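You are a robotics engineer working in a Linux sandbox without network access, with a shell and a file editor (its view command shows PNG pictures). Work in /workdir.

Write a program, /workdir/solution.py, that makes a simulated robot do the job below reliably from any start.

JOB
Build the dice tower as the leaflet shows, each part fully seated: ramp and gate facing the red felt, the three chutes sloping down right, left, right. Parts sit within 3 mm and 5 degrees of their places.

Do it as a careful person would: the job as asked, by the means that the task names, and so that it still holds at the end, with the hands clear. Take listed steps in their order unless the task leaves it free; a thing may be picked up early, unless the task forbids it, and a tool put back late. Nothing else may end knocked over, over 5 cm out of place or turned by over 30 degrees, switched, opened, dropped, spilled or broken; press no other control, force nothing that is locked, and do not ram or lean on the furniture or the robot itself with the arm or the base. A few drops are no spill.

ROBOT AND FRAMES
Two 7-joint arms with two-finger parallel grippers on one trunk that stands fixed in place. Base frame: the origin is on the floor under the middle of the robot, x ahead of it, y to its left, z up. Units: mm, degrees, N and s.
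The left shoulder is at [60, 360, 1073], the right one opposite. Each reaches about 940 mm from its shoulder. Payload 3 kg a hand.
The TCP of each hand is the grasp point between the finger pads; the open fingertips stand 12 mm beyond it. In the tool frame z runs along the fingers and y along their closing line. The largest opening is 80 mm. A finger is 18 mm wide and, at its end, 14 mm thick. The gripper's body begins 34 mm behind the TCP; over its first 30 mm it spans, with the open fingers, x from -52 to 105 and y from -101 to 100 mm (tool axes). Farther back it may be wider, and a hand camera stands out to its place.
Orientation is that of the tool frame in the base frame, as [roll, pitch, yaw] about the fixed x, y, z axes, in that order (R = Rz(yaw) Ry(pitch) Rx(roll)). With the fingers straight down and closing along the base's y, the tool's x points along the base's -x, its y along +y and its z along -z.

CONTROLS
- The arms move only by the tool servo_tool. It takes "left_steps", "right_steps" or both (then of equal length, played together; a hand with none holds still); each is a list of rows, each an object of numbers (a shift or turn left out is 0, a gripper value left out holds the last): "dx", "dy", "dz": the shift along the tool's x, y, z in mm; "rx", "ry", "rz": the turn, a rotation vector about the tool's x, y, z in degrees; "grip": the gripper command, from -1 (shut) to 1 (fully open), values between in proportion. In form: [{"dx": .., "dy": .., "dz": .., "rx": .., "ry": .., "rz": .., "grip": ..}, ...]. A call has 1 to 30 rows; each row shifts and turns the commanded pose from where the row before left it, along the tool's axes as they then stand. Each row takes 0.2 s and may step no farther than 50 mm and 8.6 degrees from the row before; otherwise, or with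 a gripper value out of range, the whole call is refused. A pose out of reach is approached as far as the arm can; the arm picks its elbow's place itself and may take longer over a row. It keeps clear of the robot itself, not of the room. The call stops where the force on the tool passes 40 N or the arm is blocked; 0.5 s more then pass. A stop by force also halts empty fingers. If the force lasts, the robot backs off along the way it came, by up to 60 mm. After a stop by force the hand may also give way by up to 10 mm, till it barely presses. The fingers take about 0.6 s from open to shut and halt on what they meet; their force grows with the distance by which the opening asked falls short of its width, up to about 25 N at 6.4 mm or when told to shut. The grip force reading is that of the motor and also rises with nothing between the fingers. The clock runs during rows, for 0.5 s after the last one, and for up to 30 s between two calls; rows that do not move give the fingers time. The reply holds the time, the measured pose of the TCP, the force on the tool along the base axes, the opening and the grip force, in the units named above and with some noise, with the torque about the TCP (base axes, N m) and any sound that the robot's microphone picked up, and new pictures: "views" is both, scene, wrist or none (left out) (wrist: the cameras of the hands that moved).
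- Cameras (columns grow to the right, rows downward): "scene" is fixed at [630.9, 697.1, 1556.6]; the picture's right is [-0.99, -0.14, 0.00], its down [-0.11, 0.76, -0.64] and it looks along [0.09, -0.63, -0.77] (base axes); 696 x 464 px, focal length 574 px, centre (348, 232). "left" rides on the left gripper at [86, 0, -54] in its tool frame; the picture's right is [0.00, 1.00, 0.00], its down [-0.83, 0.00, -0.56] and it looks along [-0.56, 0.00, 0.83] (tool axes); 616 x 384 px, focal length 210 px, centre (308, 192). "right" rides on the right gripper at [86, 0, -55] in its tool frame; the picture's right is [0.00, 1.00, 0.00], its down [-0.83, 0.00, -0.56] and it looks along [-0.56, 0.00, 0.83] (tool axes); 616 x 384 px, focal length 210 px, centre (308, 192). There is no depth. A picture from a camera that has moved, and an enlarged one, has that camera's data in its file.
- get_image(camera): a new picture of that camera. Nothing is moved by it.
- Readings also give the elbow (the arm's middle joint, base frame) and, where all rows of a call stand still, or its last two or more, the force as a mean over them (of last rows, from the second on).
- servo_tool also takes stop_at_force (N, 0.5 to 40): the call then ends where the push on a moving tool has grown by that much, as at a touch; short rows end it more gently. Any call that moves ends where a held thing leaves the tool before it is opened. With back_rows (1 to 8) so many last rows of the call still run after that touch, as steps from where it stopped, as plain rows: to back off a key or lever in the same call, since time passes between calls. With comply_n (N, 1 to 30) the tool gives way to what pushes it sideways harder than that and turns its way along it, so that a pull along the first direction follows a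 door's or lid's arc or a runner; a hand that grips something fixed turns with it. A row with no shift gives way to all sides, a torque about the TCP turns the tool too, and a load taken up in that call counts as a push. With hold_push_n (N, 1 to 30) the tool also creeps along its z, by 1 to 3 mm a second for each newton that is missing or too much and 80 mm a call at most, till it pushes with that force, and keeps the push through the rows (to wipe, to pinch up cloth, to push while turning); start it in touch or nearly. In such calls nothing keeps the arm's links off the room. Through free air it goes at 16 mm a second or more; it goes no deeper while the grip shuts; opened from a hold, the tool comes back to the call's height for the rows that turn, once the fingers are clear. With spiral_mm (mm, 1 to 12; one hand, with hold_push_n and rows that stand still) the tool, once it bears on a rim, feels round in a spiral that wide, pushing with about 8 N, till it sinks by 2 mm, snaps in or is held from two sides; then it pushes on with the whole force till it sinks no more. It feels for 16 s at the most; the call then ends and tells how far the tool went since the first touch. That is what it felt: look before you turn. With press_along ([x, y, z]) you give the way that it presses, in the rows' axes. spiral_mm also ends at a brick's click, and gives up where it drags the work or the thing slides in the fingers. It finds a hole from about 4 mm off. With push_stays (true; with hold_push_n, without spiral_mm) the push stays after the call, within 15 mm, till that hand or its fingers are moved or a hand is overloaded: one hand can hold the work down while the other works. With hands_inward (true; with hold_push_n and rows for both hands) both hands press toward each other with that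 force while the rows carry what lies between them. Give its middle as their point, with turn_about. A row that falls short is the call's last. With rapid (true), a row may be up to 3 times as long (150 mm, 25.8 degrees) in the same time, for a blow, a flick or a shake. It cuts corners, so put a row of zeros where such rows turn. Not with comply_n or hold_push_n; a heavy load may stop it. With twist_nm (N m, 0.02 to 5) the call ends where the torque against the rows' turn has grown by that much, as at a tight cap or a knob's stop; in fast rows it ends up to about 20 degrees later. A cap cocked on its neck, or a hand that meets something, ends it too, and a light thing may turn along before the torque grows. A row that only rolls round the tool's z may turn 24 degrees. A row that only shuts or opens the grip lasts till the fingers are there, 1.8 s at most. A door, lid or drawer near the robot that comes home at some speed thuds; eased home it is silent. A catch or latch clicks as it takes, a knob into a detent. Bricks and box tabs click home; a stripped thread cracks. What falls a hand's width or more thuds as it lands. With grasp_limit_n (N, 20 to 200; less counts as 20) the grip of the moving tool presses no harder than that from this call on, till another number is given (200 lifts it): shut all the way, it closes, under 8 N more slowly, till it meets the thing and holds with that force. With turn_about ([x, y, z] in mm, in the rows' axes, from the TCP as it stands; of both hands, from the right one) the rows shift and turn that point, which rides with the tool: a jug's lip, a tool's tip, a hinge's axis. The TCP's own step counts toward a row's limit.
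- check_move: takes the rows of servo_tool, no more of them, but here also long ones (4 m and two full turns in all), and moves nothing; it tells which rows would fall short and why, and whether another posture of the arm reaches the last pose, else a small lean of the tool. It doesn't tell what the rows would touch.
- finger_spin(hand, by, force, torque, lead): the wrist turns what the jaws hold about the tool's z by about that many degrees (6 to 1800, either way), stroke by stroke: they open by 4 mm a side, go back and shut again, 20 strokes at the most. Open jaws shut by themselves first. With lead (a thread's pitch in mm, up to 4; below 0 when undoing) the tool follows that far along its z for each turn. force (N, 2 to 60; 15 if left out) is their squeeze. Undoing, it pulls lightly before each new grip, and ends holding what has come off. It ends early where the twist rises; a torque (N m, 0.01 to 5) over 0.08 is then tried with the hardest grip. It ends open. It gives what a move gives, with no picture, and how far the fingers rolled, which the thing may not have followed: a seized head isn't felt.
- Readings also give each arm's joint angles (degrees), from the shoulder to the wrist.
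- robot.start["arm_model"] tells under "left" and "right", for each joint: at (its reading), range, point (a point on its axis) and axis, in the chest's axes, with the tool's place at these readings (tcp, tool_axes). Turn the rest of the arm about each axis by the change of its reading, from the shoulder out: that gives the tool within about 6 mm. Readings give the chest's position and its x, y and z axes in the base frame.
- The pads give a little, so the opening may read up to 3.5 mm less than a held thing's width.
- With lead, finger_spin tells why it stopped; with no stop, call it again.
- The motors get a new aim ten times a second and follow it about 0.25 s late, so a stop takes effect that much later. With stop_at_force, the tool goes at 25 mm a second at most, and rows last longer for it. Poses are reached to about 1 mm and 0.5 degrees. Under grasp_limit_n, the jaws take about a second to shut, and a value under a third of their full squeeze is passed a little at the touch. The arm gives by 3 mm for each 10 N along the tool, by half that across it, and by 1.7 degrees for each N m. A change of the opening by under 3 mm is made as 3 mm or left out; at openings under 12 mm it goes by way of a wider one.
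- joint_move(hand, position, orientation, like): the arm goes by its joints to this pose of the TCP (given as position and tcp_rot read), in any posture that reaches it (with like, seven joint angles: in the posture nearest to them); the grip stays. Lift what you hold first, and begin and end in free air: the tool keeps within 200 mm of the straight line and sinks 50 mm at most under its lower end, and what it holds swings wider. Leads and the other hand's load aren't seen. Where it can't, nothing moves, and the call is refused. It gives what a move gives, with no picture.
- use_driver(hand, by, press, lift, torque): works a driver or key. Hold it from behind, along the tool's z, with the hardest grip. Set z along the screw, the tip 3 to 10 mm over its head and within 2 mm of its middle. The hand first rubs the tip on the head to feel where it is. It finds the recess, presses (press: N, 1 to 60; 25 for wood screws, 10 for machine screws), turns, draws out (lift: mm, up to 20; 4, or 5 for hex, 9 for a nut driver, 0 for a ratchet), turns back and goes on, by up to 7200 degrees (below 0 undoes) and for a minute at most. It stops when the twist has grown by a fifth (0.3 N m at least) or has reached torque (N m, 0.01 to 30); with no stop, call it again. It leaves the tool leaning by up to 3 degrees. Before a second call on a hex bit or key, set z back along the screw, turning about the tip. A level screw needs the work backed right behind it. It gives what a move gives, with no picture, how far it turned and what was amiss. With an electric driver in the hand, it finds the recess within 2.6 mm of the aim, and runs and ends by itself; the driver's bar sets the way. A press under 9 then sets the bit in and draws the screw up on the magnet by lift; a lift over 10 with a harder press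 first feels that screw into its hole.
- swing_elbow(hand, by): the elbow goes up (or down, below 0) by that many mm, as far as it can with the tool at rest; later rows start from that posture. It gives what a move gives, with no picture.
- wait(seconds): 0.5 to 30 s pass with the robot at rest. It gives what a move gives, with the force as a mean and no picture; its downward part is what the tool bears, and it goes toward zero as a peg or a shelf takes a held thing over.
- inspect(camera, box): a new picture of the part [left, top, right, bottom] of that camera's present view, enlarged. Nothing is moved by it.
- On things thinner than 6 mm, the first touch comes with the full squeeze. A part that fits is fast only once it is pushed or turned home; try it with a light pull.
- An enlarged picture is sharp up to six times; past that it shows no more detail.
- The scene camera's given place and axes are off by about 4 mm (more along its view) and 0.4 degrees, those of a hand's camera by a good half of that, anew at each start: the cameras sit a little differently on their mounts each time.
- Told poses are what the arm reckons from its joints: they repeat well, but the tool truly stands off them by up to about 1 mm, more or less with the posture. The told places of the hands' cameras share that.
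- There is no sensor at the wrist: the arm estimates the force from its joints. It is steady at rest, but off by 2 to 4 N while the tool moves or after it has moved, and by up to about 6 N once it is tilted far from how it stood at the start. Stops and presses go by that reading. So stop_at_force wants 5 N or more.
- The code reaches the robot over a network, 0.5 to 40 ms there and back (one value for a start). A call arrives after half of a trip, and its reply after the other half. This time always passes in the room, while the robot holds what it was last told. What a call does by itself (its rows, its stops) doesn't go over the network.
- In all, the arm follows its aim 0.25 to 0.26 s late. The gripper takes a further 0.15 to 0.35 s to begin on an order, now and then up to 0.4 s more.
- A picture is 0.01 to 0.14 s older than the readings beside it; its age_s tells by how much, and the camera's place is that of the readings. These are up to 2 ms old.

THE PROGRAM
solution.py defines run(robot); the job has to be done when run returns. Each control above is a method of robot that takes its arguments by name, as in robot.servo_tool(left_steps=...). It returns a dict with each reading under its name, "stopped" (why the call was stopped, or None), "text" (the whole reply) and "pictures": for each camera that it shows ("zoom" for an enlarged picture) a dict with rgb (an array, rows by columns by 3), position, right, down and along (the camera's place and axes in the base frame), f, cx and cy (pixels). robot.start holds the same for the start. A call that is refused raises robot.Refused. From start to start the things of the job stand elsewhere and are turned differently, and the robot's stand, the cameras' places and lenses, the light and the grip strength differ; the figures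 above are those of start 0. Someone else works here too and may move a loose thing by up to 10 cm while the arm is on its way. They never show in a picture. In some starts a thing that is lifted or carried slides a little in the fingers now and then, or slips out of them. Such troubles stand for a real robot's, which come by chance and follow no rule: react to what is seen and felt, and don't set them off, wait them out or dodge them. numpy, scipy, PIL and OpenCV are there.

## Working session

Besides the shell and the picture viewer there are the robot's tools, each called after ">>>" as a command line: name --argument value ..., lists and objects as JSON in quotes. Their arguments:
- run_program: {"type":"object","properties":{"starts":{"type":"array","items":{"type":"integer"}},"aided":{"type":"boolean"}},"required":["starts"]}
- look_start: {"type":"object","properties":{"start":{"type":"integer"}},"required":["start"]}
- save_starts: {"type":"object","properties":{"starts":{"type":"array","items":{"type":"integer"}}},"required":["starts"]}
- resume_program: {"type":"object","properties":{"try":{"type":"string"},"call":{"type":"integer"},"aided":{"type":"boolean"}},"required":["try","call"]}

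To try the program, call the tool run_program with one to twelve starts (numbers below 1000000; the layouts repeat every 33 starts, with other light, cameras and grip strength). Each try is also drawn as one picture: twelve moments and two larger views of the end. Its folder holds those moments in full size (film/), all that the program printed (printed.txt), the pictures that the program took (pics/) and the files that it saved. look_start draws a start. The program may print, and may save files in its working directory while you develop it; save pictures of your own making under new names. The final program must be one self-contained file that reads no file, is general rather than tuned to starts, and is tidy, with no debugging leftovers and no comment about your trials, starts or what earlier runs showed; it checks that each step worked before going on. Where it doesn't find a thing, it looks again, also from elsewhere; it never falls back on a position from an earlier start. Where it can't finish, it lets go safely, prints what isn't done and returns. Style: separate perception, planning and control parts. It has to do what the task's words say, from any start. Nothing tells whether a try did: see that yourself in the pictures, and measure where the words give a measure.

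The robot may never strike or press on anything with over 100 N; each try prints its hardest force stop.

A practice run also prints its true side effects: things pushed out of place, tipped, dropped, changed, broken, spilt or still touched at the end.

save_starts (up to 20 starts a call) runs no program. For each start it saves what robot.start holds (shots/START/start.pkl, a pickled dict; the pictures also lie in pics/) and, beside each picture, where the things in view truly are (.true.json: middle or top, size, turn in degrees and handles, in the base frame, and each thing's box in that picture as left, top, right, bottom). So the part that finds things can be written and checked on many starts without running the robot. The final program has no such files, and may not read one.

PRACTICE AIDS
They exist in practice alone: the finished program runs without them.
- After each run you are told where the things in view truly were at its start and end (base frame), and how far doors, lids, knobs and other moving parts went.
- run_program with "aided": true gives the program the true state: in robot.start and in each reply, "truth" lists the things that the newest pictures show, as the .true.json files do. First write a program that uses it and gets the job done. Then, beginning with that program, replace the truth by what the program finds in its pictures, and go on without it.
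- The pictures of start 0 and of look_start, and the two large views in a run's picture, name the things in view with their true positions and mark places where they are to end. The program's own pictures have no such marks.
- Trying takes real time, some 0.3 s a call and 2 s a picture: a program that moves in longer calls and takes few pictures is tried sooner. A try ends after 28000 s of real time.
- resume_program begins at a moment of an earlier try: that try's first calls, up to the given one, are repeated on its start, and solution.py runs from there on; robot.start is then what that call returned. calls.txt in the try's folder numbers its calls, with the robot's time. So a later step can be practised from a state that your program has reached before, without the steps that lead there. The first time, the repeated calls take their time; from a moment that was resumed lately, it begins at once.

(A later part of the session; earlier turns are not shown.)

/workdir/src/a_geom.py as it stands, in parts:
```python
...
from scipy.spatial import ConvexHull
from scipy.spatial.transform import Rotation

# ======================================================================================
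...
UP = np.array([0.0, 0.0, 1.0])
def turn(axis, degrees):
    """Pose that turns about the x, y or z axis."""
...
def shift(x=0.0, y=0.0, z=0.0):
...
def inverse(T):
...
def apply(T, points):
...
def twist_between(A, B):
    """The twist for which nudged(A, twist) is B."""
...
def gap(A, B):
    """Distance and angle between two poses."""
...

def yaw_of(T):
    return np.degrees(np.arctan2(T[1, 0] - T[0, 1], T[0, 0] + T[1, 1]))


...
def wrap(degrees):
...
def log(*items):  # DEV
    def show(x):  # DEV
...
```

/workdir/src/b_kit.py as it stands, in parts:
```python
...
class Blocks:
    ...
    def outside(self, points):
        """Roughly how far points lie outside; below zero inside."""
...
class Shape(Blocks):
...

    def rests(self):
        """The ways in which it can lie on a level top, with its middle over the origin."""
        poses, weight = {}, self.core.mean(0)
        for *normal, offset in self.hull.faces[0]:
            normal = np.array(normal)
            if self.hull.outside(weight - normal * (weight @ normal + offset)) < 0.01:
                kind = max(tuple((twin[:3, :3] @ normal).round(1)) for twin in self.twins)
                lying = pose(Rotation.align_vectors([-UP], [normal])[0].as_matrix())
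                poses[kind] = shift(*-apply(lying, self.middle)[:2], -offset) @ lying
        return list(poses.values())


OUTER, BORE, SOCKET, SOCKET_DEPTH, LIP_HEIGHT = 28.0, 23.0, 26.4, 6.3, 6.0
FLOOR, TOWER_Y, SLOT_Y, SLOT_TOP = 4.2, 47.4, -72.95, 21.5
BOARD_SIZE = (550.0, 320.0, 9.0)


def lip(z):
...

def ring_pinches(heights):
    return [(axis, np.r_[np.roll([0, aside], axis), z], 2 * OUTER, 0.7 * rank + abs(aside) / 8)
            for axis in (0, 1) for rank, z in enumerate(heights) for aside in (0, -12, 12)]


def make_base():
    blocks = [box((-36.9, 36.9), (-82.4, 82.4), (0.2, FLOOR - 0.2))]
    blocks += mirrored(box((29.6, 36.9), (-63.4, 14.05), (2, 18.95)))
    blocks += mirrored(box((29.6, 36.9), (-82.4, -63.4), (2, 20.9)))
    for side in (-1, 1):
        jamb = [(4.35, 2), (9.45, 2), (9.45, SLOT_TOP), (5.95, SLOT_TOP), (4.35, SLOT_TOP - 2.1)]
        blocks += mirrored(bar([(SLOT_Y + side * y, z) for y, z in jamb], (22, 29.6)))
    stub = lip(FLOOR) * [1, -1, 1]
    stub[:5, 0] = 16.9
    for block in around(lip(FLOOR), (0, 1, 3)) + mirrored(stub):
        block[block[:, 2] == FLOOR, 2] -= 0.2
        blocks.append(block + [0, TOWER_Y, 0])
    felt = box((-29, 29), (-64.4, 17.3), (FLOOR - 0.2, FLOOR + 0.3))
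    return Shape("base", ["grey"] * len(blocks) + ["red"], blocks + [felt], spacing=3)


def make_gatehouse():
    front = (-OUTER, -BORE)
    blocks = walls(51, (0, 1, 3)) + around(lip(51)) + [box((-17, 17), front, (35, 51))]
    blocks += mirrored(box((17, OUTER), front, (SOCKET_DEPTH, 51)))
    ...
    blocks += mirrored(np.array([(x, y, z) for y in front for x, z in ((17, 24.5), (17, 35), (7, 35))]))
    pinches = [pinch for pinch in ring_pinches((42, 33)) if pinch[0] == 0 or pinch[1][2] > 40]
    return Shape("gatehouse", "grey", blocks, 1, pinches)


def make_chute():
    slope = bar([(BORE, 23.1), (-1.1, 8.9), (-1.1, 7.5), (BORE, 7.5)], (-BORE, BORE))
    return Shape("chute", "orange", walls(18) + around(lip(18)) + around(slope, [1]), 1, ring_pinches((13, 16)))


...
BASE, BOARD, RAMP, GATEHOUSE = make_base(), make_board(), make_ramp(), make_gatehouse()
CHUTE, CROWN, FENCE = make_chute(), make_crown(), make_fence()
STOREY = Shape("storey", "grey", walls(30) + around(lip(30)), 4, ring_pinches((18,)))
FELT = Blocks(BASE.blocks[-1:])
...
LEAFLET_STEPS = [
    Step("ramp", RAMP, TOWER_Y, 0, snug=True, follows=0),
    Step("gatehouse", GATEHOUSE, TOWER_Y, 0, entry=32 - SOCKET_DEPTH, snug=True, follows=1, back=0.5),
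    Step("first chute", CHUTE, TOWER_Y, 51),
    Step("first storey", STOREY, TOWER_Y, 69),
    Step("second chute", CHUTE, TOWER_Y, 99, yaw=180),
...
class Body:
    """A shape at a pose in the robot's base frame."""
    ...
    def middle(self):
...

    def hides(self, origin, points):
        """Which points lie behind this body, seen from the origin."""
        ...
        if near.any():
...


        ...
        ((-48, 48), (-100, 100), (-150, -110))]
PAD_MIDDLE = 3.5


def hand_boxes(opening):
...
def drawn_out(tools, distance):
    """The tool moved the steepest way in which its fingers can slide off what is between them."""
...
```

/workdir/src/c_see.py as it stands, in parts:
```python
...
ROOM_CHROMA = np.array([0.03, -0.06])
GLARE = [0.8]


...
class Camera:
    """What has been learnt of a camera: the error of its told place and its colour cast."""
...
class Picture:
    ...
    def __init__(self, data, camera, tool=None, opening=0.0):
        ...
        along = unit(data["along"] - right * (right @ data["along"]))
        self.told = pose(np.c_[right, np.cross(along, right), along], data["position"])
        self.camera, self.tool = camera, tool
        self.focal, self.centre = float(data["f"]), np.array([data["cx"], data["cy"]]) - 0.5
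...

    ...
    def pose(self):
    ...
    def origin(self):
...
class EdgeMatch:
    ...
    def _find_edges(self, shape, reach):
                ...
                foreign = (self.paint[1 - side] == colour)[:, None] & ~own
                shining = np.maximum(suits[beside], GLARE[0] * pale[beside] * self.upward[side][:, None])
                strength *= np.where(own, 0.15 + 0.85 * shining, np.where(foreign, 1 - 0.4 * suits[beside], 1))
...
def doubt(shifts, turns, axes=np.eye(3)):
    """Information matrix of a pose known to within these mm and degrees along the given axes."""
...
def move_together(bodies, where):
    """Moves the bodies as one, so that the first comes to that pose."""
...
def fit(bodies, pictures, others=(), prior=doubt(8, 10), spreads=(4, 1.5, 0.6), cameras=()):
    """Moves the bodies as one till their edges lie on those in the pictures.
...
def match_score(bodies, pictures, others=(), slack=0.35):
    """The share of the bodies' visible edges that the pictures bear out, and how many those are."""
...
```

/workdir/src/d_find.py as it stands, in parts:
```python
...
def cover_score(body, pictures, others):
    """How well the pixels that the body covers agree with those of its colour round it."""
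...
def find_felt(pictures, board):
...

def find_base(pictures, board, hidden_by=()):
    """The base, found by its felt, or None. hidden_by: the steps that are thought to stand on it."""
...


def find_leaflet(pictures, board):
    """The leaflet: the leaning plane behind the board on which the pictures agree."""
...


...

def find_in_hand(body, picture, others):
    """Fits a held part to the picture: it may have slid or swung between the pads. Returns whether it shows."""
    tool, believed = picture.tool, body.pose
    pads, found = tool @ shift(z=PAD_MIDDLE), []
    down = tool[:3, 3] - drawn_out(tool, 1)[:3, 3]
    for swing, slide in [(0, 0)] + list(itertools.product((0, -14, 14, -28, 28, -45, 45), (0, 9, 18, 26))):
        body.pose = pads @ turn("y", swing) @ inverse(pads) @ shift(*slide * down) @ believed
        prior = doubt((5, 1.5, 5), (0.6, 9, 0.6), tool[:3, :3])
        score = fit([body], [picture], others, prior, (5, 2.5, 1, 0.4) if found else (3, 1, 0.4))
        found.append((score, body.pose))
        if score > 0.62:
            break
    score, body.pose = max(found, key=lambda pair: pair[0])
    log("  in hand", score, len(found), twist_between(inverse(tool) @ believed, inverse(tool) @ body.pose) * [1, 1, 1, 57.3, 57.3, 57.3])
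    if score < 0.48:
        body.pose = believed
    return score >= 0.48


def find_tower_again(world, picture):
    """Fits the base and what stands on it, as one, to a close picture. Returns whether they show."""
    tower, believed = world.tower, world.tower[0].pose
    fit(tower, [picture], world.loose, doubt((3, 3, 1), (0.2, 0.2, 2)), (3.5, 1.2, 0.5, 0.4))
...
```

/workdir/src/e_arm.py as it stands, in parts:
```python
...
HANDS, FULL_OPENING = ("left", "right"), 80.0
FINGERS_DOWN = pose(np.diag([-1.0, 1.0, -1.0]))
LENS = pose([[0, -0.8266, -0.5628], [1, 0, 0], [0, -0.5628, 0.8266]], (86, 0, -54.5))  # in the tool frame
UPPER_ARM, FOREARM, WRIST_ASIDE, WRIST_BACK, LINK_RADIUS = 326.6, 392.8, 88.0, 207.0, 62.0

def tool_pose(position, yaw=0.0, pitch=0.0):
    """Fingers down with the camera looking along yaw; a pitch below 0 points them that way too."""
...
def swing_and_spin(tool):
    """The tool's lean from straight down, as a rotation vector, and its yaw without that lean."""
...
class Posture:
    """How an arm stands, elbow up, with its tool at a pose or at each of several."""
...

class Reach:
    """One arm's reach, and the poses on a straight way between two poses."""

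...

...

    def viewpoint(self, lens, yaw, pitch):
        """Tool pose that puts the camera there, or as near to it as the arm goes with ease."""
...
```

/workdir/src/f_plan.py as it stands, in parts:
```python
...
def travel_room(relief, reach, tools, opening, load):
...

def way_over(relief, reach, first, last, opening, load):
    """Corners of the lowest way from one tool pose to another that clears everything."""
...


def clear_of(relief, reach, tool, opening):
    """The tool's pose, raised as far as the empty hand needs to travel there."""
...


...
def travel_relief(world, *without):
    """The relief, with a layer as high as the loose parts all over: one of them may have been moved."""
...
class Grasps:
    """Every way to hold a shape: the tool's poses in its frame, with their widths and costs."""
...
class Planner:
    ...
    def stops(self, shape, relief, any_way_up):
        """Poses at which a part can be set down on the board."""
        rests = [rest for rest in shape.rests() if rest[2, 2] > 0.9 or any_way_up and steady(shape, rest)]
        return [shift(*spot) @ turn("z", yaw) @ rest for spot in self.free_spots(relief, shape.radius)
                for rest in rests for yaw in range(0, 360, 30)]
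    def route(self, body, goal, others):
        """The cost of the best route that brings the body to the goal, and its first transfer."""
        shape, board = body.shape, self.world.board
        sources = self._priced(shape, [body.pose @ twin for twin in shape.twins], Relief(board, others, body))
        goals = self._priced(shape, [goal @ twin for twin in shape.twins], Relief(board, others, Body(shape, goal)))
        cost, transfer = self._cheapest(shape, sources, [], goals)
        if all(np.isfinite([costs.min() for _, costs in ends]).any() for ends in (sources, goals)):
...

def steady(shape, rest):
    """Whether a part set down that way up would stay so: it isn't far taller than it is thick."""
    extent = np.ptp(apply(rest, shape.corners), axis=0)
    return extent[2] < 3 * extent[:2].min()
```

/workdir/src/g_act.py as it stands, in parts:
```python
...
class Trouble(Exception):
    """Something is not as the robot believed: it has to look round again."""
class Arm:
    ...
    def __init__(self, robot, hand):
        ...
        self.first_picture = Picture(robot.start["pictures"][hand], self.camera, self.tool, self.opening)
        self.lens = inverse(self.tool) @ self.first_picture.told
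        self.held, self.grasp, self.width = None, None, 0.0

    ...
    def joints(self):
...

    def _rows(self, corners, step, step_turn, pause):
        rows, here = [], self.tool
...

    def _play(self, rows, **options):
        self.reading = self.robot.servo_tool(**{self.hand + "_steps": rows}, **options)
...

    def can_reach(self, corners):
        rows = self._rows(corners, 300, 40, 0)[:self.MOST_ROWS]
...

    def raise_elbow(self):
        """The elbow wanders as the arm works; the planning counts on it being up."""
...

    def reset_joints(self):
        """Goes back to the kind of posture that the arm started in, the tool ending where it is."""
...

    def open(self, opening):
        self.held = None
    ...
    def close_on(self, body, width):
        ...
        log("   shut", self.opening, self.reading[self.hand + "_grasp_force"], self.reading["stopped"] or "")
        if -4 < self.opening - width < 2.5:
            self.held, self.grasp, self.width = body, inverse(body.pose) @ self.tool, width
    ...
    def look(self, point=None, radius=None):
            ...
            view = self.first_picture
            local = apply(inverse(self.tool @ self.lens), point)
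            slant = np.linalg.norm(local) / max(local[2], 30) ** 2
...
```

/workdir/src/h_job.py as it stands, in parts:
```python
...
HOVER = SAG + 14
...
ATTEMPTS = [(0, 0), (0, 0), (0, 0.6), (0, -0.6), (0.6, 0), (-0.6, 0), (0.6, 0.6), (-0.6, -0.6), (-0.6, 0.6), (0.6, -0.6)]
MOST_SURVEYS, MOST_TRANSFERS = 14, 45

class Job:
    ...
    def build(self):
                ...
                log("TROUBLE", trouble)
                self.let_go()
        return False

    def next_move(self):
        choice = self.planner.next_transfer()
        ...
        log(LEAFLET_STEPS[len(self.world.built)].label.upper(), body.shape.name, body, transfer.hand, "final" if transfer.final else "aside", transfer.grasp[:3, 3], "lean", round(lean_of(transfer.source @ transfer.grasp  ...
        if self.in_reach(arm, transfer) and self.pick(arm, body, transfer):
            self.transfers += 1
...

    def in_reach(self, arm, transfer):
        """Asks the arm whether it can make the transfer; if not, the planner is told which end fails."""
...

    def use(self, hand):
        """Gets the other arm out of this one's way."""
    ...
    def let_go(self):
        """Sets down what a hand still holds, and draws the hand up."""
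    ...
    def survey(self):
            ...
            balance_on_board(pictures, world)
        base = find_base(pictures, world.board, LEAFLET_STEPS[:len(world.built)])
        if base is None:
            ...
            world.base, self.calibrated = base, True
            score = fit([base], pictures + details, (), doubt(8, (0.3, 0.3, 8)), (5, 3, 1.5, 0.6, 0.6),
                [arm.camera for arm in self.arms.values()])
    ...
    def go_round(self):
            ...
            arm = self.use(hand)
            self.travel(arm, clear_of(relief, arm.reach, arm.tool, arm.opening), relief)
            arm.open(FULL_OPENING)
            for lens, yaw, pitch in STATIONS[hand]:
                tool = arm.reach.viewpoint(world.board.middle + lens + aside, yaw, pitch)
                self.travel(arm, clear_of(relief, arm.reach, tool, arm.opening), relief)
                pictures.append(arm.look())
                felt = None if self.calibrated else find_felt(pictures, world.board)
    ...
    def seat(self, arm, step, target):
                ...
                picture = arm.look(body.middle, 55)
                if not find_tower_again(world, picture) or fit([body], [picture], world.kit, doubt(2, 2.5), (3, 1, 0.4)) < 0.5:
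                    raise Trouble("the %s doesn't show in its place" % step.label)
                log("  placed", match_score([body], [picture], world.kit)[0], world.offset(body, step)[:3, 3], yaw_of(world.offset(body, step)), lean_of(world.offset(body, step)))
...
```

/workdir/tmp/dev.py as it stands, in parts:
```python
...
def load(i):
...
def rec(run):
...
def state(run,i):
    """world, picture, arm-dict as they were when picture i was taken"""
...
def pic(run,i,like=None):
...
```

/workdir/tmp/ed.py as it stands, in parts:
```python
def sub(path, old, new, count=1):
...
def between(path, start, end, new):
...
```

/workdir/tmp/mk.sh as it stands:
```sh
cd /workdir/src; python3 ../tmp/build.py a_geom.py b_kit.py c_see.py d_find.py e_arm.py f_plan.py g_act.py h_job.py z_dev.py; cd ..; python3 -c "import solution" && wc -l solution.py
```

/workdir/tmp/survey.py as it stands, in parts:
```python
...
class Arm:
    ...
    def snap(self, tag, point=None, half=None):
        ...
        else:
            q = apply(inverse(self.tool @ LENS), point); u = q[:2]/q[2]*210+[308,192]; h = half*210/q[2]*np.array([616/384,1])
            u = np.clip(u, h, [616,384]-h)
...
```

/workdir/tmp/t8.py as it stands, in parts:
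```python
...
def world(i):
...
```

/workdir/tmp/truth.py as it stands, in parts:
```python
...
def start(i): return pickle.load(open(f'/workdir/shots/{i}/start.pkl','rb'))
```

View /workdir/tmp/m.png

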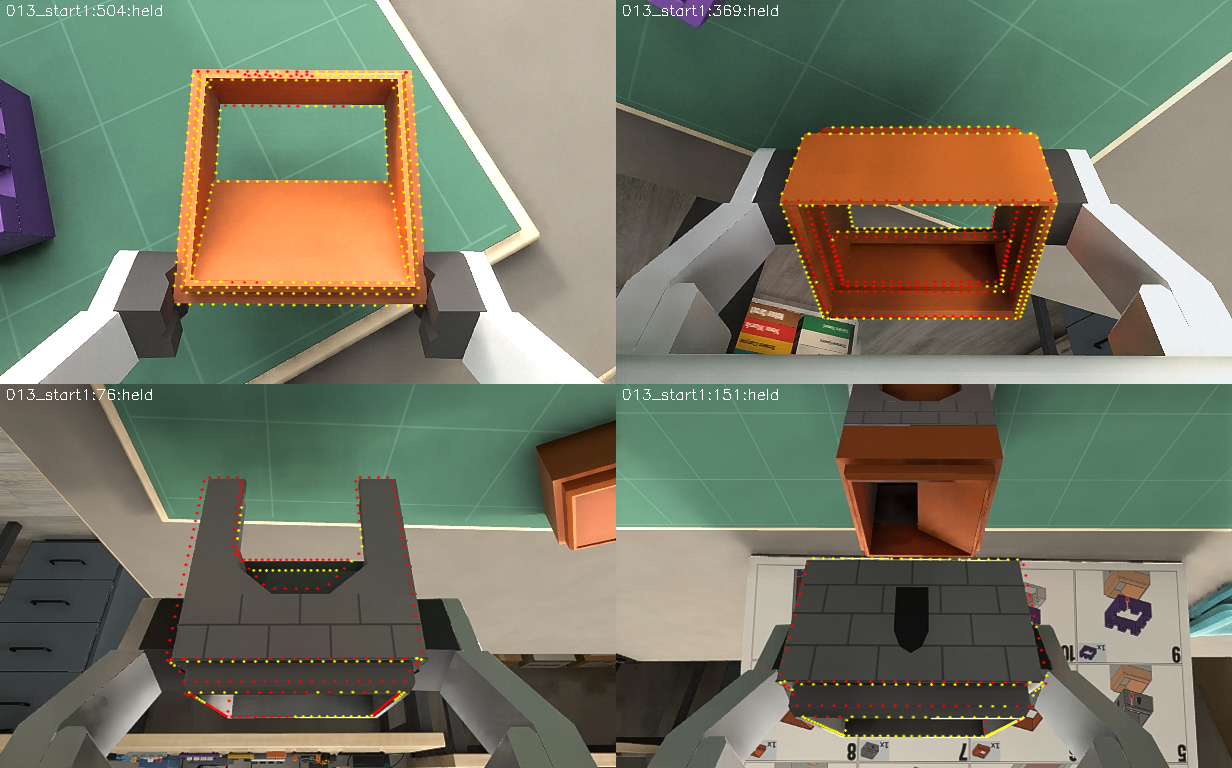

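```bash
cd /workdir/tmp; cat > u7.py <<'E'
from dev import *
from e_arm import *
for i in (1,31,3,0,5,7):
  st=pickle.load(open(f'/workdir/shots/{i}/start.pkl','rb'))
  for hand in HANDS:
    chest=pose(np.array(st["chest axes"]).T,st["chest position"])
    m=st['arm_model'][hand]; R=Rotation.from_euler('xyz',st[hand+'_tcp_rot'],degrees=True).as_matrix()
    cam=np.array(st['pictures'][hand]['position'])-R@[85.64,0,-54.57]
    print(i,hand,'cam-read',(cam-st[hand+'_position']).round(2),'model-read',(apply(chest,m['tcp'])-st[hand+'_position']).round(2), st['chest position'])
print({k:np.round(v,2).tolist() for k,v in m.items()})
E
python3 u7.py
```

```text
1 left cam-read [ 0.94  0.4  -0.57] model-read [0.  0.  0.1] [0.0, -0.0, 1073.0]
1 right cam-read [-0.46 -0.3   0.43] model-read [0. 0. 0.] [0.0, -0.0, 1073.0]
31 left cam-read [ 0.44  0.6  -0.32] model-read [-0.1  0.1 -0.1] [0.0, -0.0, 1072.9]
31 right cam-read [-0.06 -0.3   0.23] model-read [ 0.  -0.1 -0.1] [0.0, -0.0, 1072.9]
3 left cam-read [ 0.14 -0.8  -0.47] model-read [ 0.1 -0.2  0. ] [0.1, -0.1, 1073.0]
3 right cam-read [-0.06  0.2   0.73] model-read [ 0.2 -0.1  0.2] [0.1, -0.1, 1073.0]
0 left cam-read [-0.46  1.2  -0.27] model-read [0.  0.3 0. ] [0.1, 0.2, 1072.9]
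0 right cam-read [ 0.34 -0.2   0.53] model-read [ 0.1  0.2 -0.2] [0.1, 0.2, 1072.9]
5 left cam-read [-0.66  0.6  -0.47] model-read [-0.1  0.   0. ] [-0.1, 0.0, 1073.0]
5 right cam-read [ 0.44 -0.3   0.13] model-read [ 0.   0.  -0.2] [-0.1, 0.0, 1073.0]
7 left cam-read [ 0.14  0.7  -0.32] model-read [0.1 0.  0.3] [0.0, 0.0, 1073.3]
7 right cam-read [ 0.04 -0.54  0.43] model-read [-0.1  0.   0.3] [0.0, 0.0, 1073.3]Traceback (most recent call last):
  File "/workdir/tmp/u7.py", line 10, in <module>
    print({k:np.round(v,2).tolist() for k,v in m.items()})
             ~~~~~~~~^^^^^
    return _wrapfunc(a, 'round', decimals=decimals, out=out)
    return _wrapit(obj, method, *args, **kwds)
    result = getattr(arr, method)(*args, **kwds)
numpy._core._exceptions._UFuncOutputCastingError: Cannot cast ufunc 'multiply' output from dtype('float64') to dtype('bool') with casting rule 'same_kind'
```

```bash
cd /workdir/tmp; cat > u8.py <<'E'
from dev import *
from e_arm import *
for run in ('013_start1','013_start31','012_start3','013_start0','013_start23','013_start25','013_start11'):
  st,calls,snaps=rec(run)
  idx=[i for i in sorted(snaps) if calls[i][1]['camera']!='scene']
  w,_,_=state(run,idx[14]); out=[]
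  for opt in (0,1):
    cams={h:Camera() for h in HANDS}; P=[]
    for i in idx[:14]:
        p=pic(run,i,idx[14]); c=cams[calls[i][1]['camera']]; c.cast,c.table=p.camera.cast,p.camera.table; p.camera=c
        if opt: p.told[:3,3]=apply(p.tool,[85.64,0,-54.57])
        P.append(p)
    b=Body(BASE,w.base.pose.copy())
    s=fit([b],P,(),doubt(8,(.3,.3,8)),(5,3,1.5,.6,.6),list(cams.values()))
    out.append(f"{s:.3f} {b.middle.round(1)} "+" ".join(str(c.mount[:3,3].round(1)) for c in cams.values()))
  print(run,*out,sep='\n    ')
E
python3 u8.py
```

```text
013_start1
    0.772 [829.8 159.3 759.5] [ 2.   1.3 -2. ] [2.  1.1 2.3]
    0.767 [829.2 159.1 759.2] [ 2.3  0.9 -1.2] [2.1 0.4 2.9]
013_start31
    0.727 [609.9  59.7 759.8] [-2.5 -2.1  0.5] [-1.3  1.3  2. ]
    0.743 [609.6  59.5 760.6] [-1.7 -1.9  0.5] [-1.4  2.   1.2]
012_start3
    0.721 [715.1  71.2 760.8] [ 0.7  0.8 -0.3] [2.4 0.  7.7]
    0.728 [715.2  71.6 761. ] [ 0.8  0.8 -0.5] [2.4 0.  6. ]
013_start0
    0.752 [746.4 130.3 760. ] [ 1.6 -1.8 -2.6] [-0.5 -1.7  1.2]
    0.757 [746.5 129.9 761.1] [ 2.  -1.7 -3.1] [ 0.4 -1.4  0.5]
013_start23
    0.739 [725.8  65.9 759.2] [ 0.9 -0.6  3.5] [-0.5 -1.1  2.3]
    0.736 [726.2  65.7 759.6] [ 0.9 -0.5  3.7] [ 0.2 -1.6  2. ]
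013_start25
    0.749 [762.6  80.4 758.3] [-1.3  1.1 -0.1] [ 1.8 -2.2 -0.8]
    0.751 [762.8  79.9 759.9] [-1.   1.6 -0.6] [ 2.8 -2.7 -1.8]
013_start11
    0.742 [747.6 110.3 760.5] [ 0.3 -0.7 -0.3] [ 0.3 -1.  -1.9]
    0.746 [747.2 110.7 760.2] [ 0.  -1.9  0.3] [ 0.1 -0.8 -3.1]
```

```bash
cd /workdir/tmp; cat > u9.py <<'E'
import pickle,numpy as np
R=sorted(pickle.load(open('u4_0.pkl','rb'))+pickle.load(open('u4_1.pkl','rb')),key=lambda r:r[0])
bad=[];good=[]
for k,tag,shape,r in R:
    s=(r[:,0]-.25)*r[:,1]/r[:,1].mean()+r[:,2]; b=s.argmax()
    far=np.hypot(r[0,3]-r[b,3],r[0,4]-r[b,4])>1.5 or abs(r[0,5]-r[b,5])>2.5
    (bad if far else good).append((k,*r[0].round(2)))
for b in bad: print(*b)
print(np.percentile([g[1] for g in good],[0,2,10,50]),np.percentile([g[3] for g in good],[0,2,10,50]))
E
python3 u9.py; python3 - <<'E'
from ed import *
# ---- geometry
sub('a_geom.py','from scipy.spatial.transform import Rotation\n','from scipy.spatial.transform import Rotation, Slerp\n')
sub('a_geom.py','''def yaw_of(T):''','''def evenly(way, step, step_turn):
    """Poses along a way after its first, none more than so many mm and degrees from the one before."""
    way = np.array(way)
    steps = np.cumsum([0] + [max(*np.divide(gap(A, B), (step, step_turn)), 1e-6) for A, B in zip(way, way[1:])])
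    marks = np.linspace(0, steps[-1], int(steps[-1]) + 2)[1:]
    rotations = Slerp(steps, Rotation.from_matrix(way[:, :3, :3]))(marks).as_matrix()
    positions = np.transpose([np.interp(marks, steps, way[:, axis, 3]) for axis in range(3)])
    return list(map(pose, rotations, positions))


def yaw_of(T):''')
# ---- kit
between('b_kit.py','    def rests(self):','''

OUTER, BORE''','''    def rests(self, tipping=5):
        """The ways in which it can lie on a level top and bear a tilt of so many degrees, its middle over the origin."""
        poses, weight = {}, self.core.mean(0)
        for *normal, offset in self.hull.faces[0]:
            lying = pose(Rotation.align_vectors([-UP], [normal])[0].as_matrix())
            lying = shift(*-apply(lying, self.middle)[:2], -offset) @ lying
            corners, centre = apply(lying, self.corners), apply(lying, weight)
            sides = ConvexHull(corners[corners[:, 2] < 0.05, :2]).equations
            if -(sides @ [*centre[:2], 1]).max() > centre[2] * np.tan(np.radians(tipping)):
                poses[max(tuple((twin[:3, :3] @ normal).round(1)) for twin in self.twins)] = lying
        return list(poses.values())
''')
between('b_kit.py','def ring_pinches','def make_base','''def ring_pinches(costs):
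    """Pinches across a ring at these heights, each with its cost."""
    return [(axis, np.r_[np.roll([0, aside], axis), z], 2 * OUTER, cost + abs(aside) / 8)
            for axis in (0, 1) for z, cost in costs.items() for aside in (0, -12, 12)]


''')
sub('b_kit.py','ring_pinches((42, 33))','ring_pinches({42: 0, 33: 0.7, 14: 2.5})')
sub('b_kit.py','ring_pinches((13, 16)))','ring_pinches(LOW_RING_PINCHES))',0)
sub('b_kit.py','ring_pinches((18,))','ring_pinches({18: 0, 11: 1.5, 27: 3, 4: 4})')
sub('b_kit.py','''BOARD_SIZE = (550.0, 320.0, 9.0)
''','''BOARD_SIZE = (550.0, 320.0, 9.0)
LOW_RING_PINCHES = {13: 0, 16: 0.7, 7: 1.5, 21: 5, -2: 8, 26: 10}
''')
sub('b_kit.py','''    def hides(self, origin, points):''','''    def bears(self, other):
        """Whether the other body lies on this one."""
        sunk = apply(inverse(self.pose) @ shift(z=-5) @ other.pose, other.shape.feet)
        return other.middle[2] > self.middle[2] + 3 and self.shape.hull.outside(sunk).min() < -1.5

    def hides(self, origin, points):''')
sub('b_kit.py','''PAD_MIDDLE = 3.5
''','''PAD_MIDDLE = 3.5
LENS = pose([[0, -0.8266, -0.5628], [1, 0, 0], [0, -0.5628, 0.8266]], (85.7, 0, -54.6))
''')
sub('e_arm.py','''LENS = pose([[0, -0.8266, -0.5628], [1, 0, 0], [0, -0.5628, 0.8266]], (86, 0, -54.5))  # in the tool frame
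''','')
# ---- pictures
sub('c_see.py','''        self.told = pose(np.c_[right, np.cross(along, right), along], data["position"])
''','''        position = data["position"] if tool is None else apply(tool, LENS[:3, 3])
        self.told = pose(np.c_[right, np.cross(along, right), along], position)
''')
sub('c_see.py','GLARE = [0.8]\n','')
sub('c_see.py','GLARE[0] * pale','0.8 * pale')
between('d_find.py','def find_in_hand','def find_tower_again','''def find_in_hand(body, picture, others):
    """Fits a held part to the picture: it may have slid or swung between the pads. Returns whether it shows."""
    tool, believed = picture.tool, body.pose
    pads, down = tool @ shift(z=PAD_MIDDLE), tool[:3, 3] - drawn_out(tool, 1)[:3, 3]
    prior = doubt((5, 1.5, 5), (0.6, 9, 0.6), tool[:3, :3])
    poses, scores = [], []
    for swing, slide in [(0, 0)] + list(itertools.product((0, -14, 14, -28, 28, -45, 45), (0, 7, 14, 21))):
        body.pose = pads @ turn("y", swing) @ inverse(pads) @ shift(*slide * down) @ believed
        fit([body], [picture], others, prior, (4, 2, 1, 0.4) if poses else (3, 1, 0.4))
        poses.append(body.pose)
        scores.append((*match_score([body], [picture], others, 0.5), cover_score(body, [picture], others)))
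        if scores[0][0] > 0.6 and np.all(np.less(gap(poses[0], believed), 2.5)):
            break
    shares, counts, covers = np.transpose(scores)
    best = np.argmax((shares - 0.25) * counts / max(counts.mean(), 1) + covers)
    body.pose = poses[best] if shares[best] > 0.42 else believed
    log("  in hand", shares[best], covers[best], len(poses), twist_between(inverse(tool) @ believed, inverse(tool) @ poses[best]) * [1, 1, 1, 57.3, 57.3, 57.3])
    return shares[best] > 0.42


''')
between('d_find.py','def find_base(','def find_leaflet','''def find_base(pictures, world):
    """The base's pose: near where it was last seen or else by its felt. None if it doesn't show."""
    def tried(where):
        tower = [Body(BASE, where)] + [Body(step.shape, where @ step.place) for step in LEAFLET_STEPS[:len(world.built)]]
        return fit(tower, pictures, (), doubt((8, 8, 4), (0.3, 0.3, 8)), (6, 3, 1.5, 0.8)), tower[0].pose

    found = [tried(world.base.pose)] if world.base else []
    felt = find_felt(pictures, world.board)
    if felt is not None:
        found += [tried(felt @ turn("z", yaw) @ shift(0, -FELT.middle[1], -FLOOR)) for yaw in (0, 180)]
    score, where = max(found, key=lambda pair: pair[0], default=(0.0, None))
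    log(" base", np.array([f[0] for f in found]))
    return where if score > 0.35 else None


''')
# ---- reach
between('e_arm.py','class Reach:','    def viewpoint','''def swept(first, last, spin):
    """Closely spaced poses from first to last, with the tool spinning by so many degrees on the way."""
    (swing0, spin0), (swing1, _) = swing_and_spin(first), swing_and_spin(last)
    turning = np.hypot(spin, np.degrees(np.linalg.norm(swing1 - swing0)))
    shares = np.linspace(0, 1, int(max(gap(first, last)[0] / 8, turning / 3)) + 2)
    return np.array([pose(Rotation.from_rotvec(swing0 + share * (swing1 - swing0)).as_matrix(),
                          first[:3, 3] + share * (last[:3, 3] - first[:3, 3]))
                     @ turn("z", spin0 + share * spin) @ FINGERS_DOWN for share in shares])


class Reach:
    """What one arm can reach."""

    def __init__(self, start, hand):
        chest = pose(np.array(start["chest axes"]).T, start["chest position"])
        self.shoulder = apply(chest, start["arm_model"][hand]["point"][0])
        self.side = 1 if hand == "left" else -1

    def posture(self, tool):
        return Posture(self.shoulder, self.side, tool)

    def spins(self, first, last):
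        """The two ways to spin the tool from one pose to another; first that which seems to suit the wrist."""
        short = wrap(swing_and_spin(last)[1] - swing_and_spin(first)[1])
        rolled = self.side * (self.posture(last).roll - self.posture(first).roll)
        return sorted((short, short - np.copysign(360, short)), key=lambda spin: abs(spin - rolled))

''')
between('f_plan.py','def way_over','def clear_of','''def ways_over(relief, reach, first, last, opening, load):
    """For each way to spin the tool, the legs of the lowest way between two poses that clears everything."""
    for spin in reach.spins(first, last):
        tools = swept(first, last, spin)
        raises = np.maximum(-travel_room(relief, reach, tools, opening, load), 0)
        corners = [0]
        while corners[-1] < len(tools) - 1:
            ahead = raises[corners[-1] + 1:] - raises[corners[-1]]
            slopes = ahead / np.arange(1, len(ahead) + 1)
            corners.append(corners[-1] + 1 + np.flatnonzero(slopes > slopes.max() - 0.02)[-1])
        tools[:, 2, 3] += np.interp(np.arange(len(tools)), corners, raises[corners])
        legs = [tools[begin + 1:end + 1] for begin, end in zip(corners, corners[1:])]
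        yield [tools[0]] * int(raises[0] > 0) + legs + [last] * int(raises[-1] > 0)


''')
sub('f_plan.py','''        rests = [rest for rest in shape.rests() if rest[2, 2] > 0.9 or any_way_up and steady(shape, rest)]
''','''        rests = [rest for rest in shape.rests(9.5) if rest[2, 2] > 0.9 or any_way_up and shape is not FENCE]
        if any_way_up and shape is FENCE:
            rests += shape.rests(30)
''')
between('f_plan.py','''

def steady(''',None,'')
sub('f_plan.py','''        shape, board = body.shape, self.world.board
        sources''','''        shape, board = body.shape, self.world.board
        if any(body.bears(other) for other in others if other in self.world.loose):
            return np.inf, None
        sources''')
# ---- arm
sub('g_act.py','''        self.lens = inverse(self.tool) @ self.first_picture.told
''','')
sub('g_act.py','self.tool @ self.lens','self.tool @ LENS')
between('g_act.py','    def _rows(','    def _play','''    def _rows(self, legs, step, step_turn, pause):
        """Rows along the legs of a way; a leg is a pose or a string of poses."""
        rows, here = [], self.tool
        for leg in legs:
            for target in evenly([here, *np.reshape(leg, (-1, 4, 4))], step, step_turn):
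                change, here = inverse(here) @ target, target
                values = np.r_[change[:3, 3], Rotation.from_matrix(change[:3, :3]).as_rotvec(degrees=True)]
                rows.append(dict(zip(("dx", "dy", "dz", "rx", "ry", "rz"), values.tolist())))
            rows += [{"dx": 0.0}] * pause
        return rows

''')
between('g_act.py','    def can_reach(','    def raise_elbow','''    def first_possible(self, ways):
        """The first of the ways that the arm says it can follow, or None."""
        for legs in ways:
            for coarse in (1, 2, 4):
                rows = self._rows(legs, 100 * coarse, 25 * coarse, 0)
                if len(rows) <= self.MOST_ROWS:
                    break
            try:
                reply = self.robot.check_move(**{self.hand + "_steps": rows})
            except self.robot.Refused:
                continue
            if "every row is in reach" in reply["text"]:
                return legs
            log("  check_move", len(rows), reply["text"][:200])
        return None

    def follow(self, legs, step, **options):
        """Moves along the legs, so many mm a row. Returns whether nothing stopped it."""
        rows = self._rows(legs, step, 7.5, 1) + [{"dx": 0.0}]
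        for part in np.array_split(rows, -(-len(rows) // self.MOST_ROWS)):
            self._play(list(part), **options)
            if self.reading["stopped"]:
                break
        log("   move", self.hand[0], len(rows), twist_between(np.reshape(legs[-1], (-1, 4, 4))[-1], self.tool) * [1, 1, 1, 57.3, 57.3, 57.3], (self.reading["stopped"] or "")[:90], np.array(self.reading[self.hand + "_force"]), self.opening, np.round(self.reading[self.hand + "_joint angles"]).astype(int))
        if self.held and self.reading["stopped"]:
            self.reading = self.robot.wait(seconds=1)
        if self.held and self.opening < self.width / 2:
            self.held = None
            raise Trouble("a part slipped out of the fingers")
        return not self.reading["stopped"]

''')
between('g_act.py','    def reset_joints','    def open(','''    def unwind(self, tool):
        """Goes by the joints to that pose, in the kind of posture that the arm started in."""
        before = self.joints  # DEV
        orientation = Rotation.from_matrix(tool[:3, :3]).as_euler("xyz", degrees=True)
        self.reading = self.robot.joint_move(hand=self.hand, position=tool[:3, 3].tolist(), orientation=orientation.tolist(),
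                                             like=self.robot.start[self.hand + "_joint angles"])
        log("   unwind", before.round(), self.joints.round(), self.reading["stopped"] or "")

''')
sub('g_act.py','if -4 < self.opening - width < 2.5:','if -min(7.5, width / 2) < self.opening - width < 2.5:')
# ---- job
between('h_job.py','    def in_reach(','    def use(','''    def in_reach(self, arm, body, transfer):
        """Asks the arm whether it can make the transfer; if not, the planner is told which end fails."""
        relief, way, here = travel_relief(self.world, body), [], arm.tool
        load = apply(inverse(transfer.grasp), body.shape.feet)
        for where, carrying in ((transfer.source, load[:0]), (transfer.target, load)):
            tool = where @ transfer.grasp
            above = shift(z=HOVER + 15) @ tool
            ways = ways_over(relief, arm.reach, here, above, transfer.width, carrying)
            way, here = arm.first_possible(way + legs + [tool] for legs in ways), tool
            if way is None:
                self.planner.barred.append((arm.hand, tool))
                return False
        return True

    # ---- getting about -----------------------------------------------------------------

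    def try_travel(self, arm, goal, relief=None):
        """Moves the hand over everything to the goal. Returns whether the arm got there."""
        relief = relief or travel_relief(self.world, arm.held)
        for _ in range(3):
            way = arm.first_possible(ways_over(relief, arm.reach, arm.tool, goal, arm.opening, arm.load))
            if way is None:
                arm.raise_elbow()
            elif not arm.follow(way, 25 if arm.held else 35):
                raise Trouble("the arm was stopped on its way")
            if np.all(np.less(gap(arm.tool, goal), (4, 3))):
                return True
        return False

    def travel(self, arm, goal):
        if not self.try_travel(arm, goal):
            self.planner.barred.append((arm.hand, goal))
            raise Trouble("the arm can't get there")

    def park(self, arm):
        """Brings the hand back beside the trunk, with the arm in an easy posture."""
        rest = tool_pose(arm.reach.shoulder + [370, 80 * arm.reach.side, 10])
        if gap(arm.tool, rest)[0] < 20:
            return
        arm.raise_elbow()
        if not self.try_travel(arm, rest):
            arm.follow([shift(z=max(rest[2, 3] + 40 - arm.tool[2, 3], 0)) @ arm.tool], 20)
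        if np.abs(arm.joints[[0, 2]]).max() > 30 or gap(arm.tool, rest)[0] > 20:
            arm.unwind(rest)

''')
sub('h_job.py','self.in_reach(arm, transfer)','self.in_reach(arm, body, transfer)')
sub('h_job.py','''            self.travel(arm, clear_of(relief, arm.reach, arm.tool, arm.opening), relief)
            arm.open(FULL_OPENING)
''','''            self.try_travel(arm, clear_of(relief, arm.reach, arm.tool, arm.opening), relief)
            arm.open(FULL_OPENING)
''')
sub('h_job.py','''                self.travel(arm, clear_of(relief, arm.reach, tool, arm.opening), relief)
                pictures''','''                tool = clear_of(relief, arm.reach, tool, arm.opening)
                if not self.try_travel(arm, tool, relief):
                    self.park(arm)
                    self.try_travel(arm, tool, relief)
                pictures''')
between('h_job.py','''        base = find_base(''','''            score = fit([base]''','''        where = find_base(pictures, world)
        if where is None:
            self.misses += 1
            raise Trouble("the base is not in sight")
        if self.calibrated:
            move_together(world.tower[::-1], where)
        else:
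            world.base = base = Body(BASE, where)
            self.calibrated = True
''')
sub('h_job.py','''                if not find_tower_again(world, picture) or fit([body], [picture], world.kit, doubt(2, 2.5), (3, 1, 0.4)) < 0.5:
''','''                find_tower_again(world, picture)
                if fit([body], [picture], world.kit, doubt(2, 2.5), (3, 1, 0.4)) < 0.45:
''')
sub('h_job.py','MOST_SURVEYS, MOST_TRANSFERS = 14, 45','MOST_SURVEYS, MOST_MISSES, MOST_TRANSFERS = 25, 5, 50')
sub('h_job.py','''                self.let_go()
        return False''','''                self.let_go()
            if self.misses >= MOST_MISSES:
                break
        return False''')
E
cd ..; bash tmp/mk.sh; cd tmp; python3 - <<'E'
import sys; sys.path.insert(0,'/workdir/src')
from f_plan import *
for s in (RAMP,GATEHOUSE,CHUTE,STOREY,CROWN,FENCE):
    print(s.name,[[ (r[2,:3].round(2)+0).tolist() for r in s.rests(t)] for t in (9.5,)], len(s.rests()), len(Grasps(s).poses))
E
```

```text
5 0.15 209.95 0.62 -1.27 -0.29 0.09
6 0.22 244.46 0.6 2.3 1.88 -2.41
90 0.95 71.06 0.99 -0.32 -0.04 0.47
91 0.21 318.0 0.4 1.16 0.63 -0.15
92 0.29 272.13 0.35 0.56 -0.57 0.28
207 0.28 239.5 0.83 -3.62 7.84 2.43
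208 0.27 239.31 0.84 -3.53 7.84 2.45
[0.49  0.6   0.62  0.755] [0.42   0.6296 0.86   0.98  ]
1924 solution.py
ramp [[[1.0, 0.0, 0.0], [0.0, 0.63, -0.78], [0.0, 0.0, 1.0], [0.0, -1.0, 0.0], [-1.0, 0.0, 0.0]]] 5 656
gatehouse [[[1.0, 0.0, 0.0], [0.0, 1.0, 0.0], [0.0, 0.0, 1.0], [0.0, 0.0, -1.0], [0.0, -1.0, 0.0], [-1.0, 0.0, 0.0]]] 6 410
chute [[[1.0, 0.0, 0.0], [0.0, 1.0, 0.0], [0.0, 0.0, 1.0], [0.0, 0.0, -1.0], [0.0, -1.0, 0.0]]] 6 2048
storey [[[-1.0, 0.0, 0.0], [0.0, 0.0, 1.0], [0.0, 0.0, -1.0]]] 3 1240
crown [[[-1.0, 0.0, 0.0], [0.0, 0.0, 1.0], [0.0, 0.0, -1.0]]] 3 1976
fence [[[0.0, -1.0, 0.0], [0.0, 0.0, 1.0], [0.0, 0.0, -1.0]]] 4 6436
```

```bash
cd /workdir; ls; wc src/*.py solution.py; cat tmp/mk.sh; ls tmp | head -80
```

```text
pics
runs
shots
solution.py
src
start0
tmp
    88    322   2888 src/a_geom.py
   381   2191  17880 src/b_kit.py
   292   1675  14732 src/c_see.py
   315   1998  17370 src/d_find.py
   100    600   4906 src/e_arm.py
   269   1746  15061 src/f_plan.py
   129    633   6277 src/g_act.py
   328   1626  16668 src/h_job.py
    37    188   1924 src/z_dev.py
  1924  10943  97531 solution.py
  3863  21922 195237 total
cd /workdir/src; python3 ../tmp/build.py a_geom.py b_kit.py c_see.py d_find.py e_arm.py f_plan.py g_act.py h_job.py z_dev.py; cd ..; python3 -c "import solution" && wc -l solution.py
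E.pkl
R.pkl
build.py
cal0.pkl
cal1.pkl
cal25.pkl
col.pkl
col.py
dev.py
ed.py
f1.py
f2.py
f3.py
g.py
hand.pkl
hl.sh
lg.sh
lib0.py
m.png
m0.png
m1.png
m2.png
mk.sh
mkhand.py
mont.py
o1.txt
o2.txt
replay.py
rp
shapefit.py
sheet.py
survey.py
t1.py
t2.py
t3.py
t4.py
t5.py
t6.py
t7.py
t8.py
t9.py
tr.py
truth.py
u1.py
u2.py
u3.py
u4.py
u4_0.pkl
u4_1.pkl
u5.py
u6.py
u7.py
u8.py
u9.py
vs.py
```

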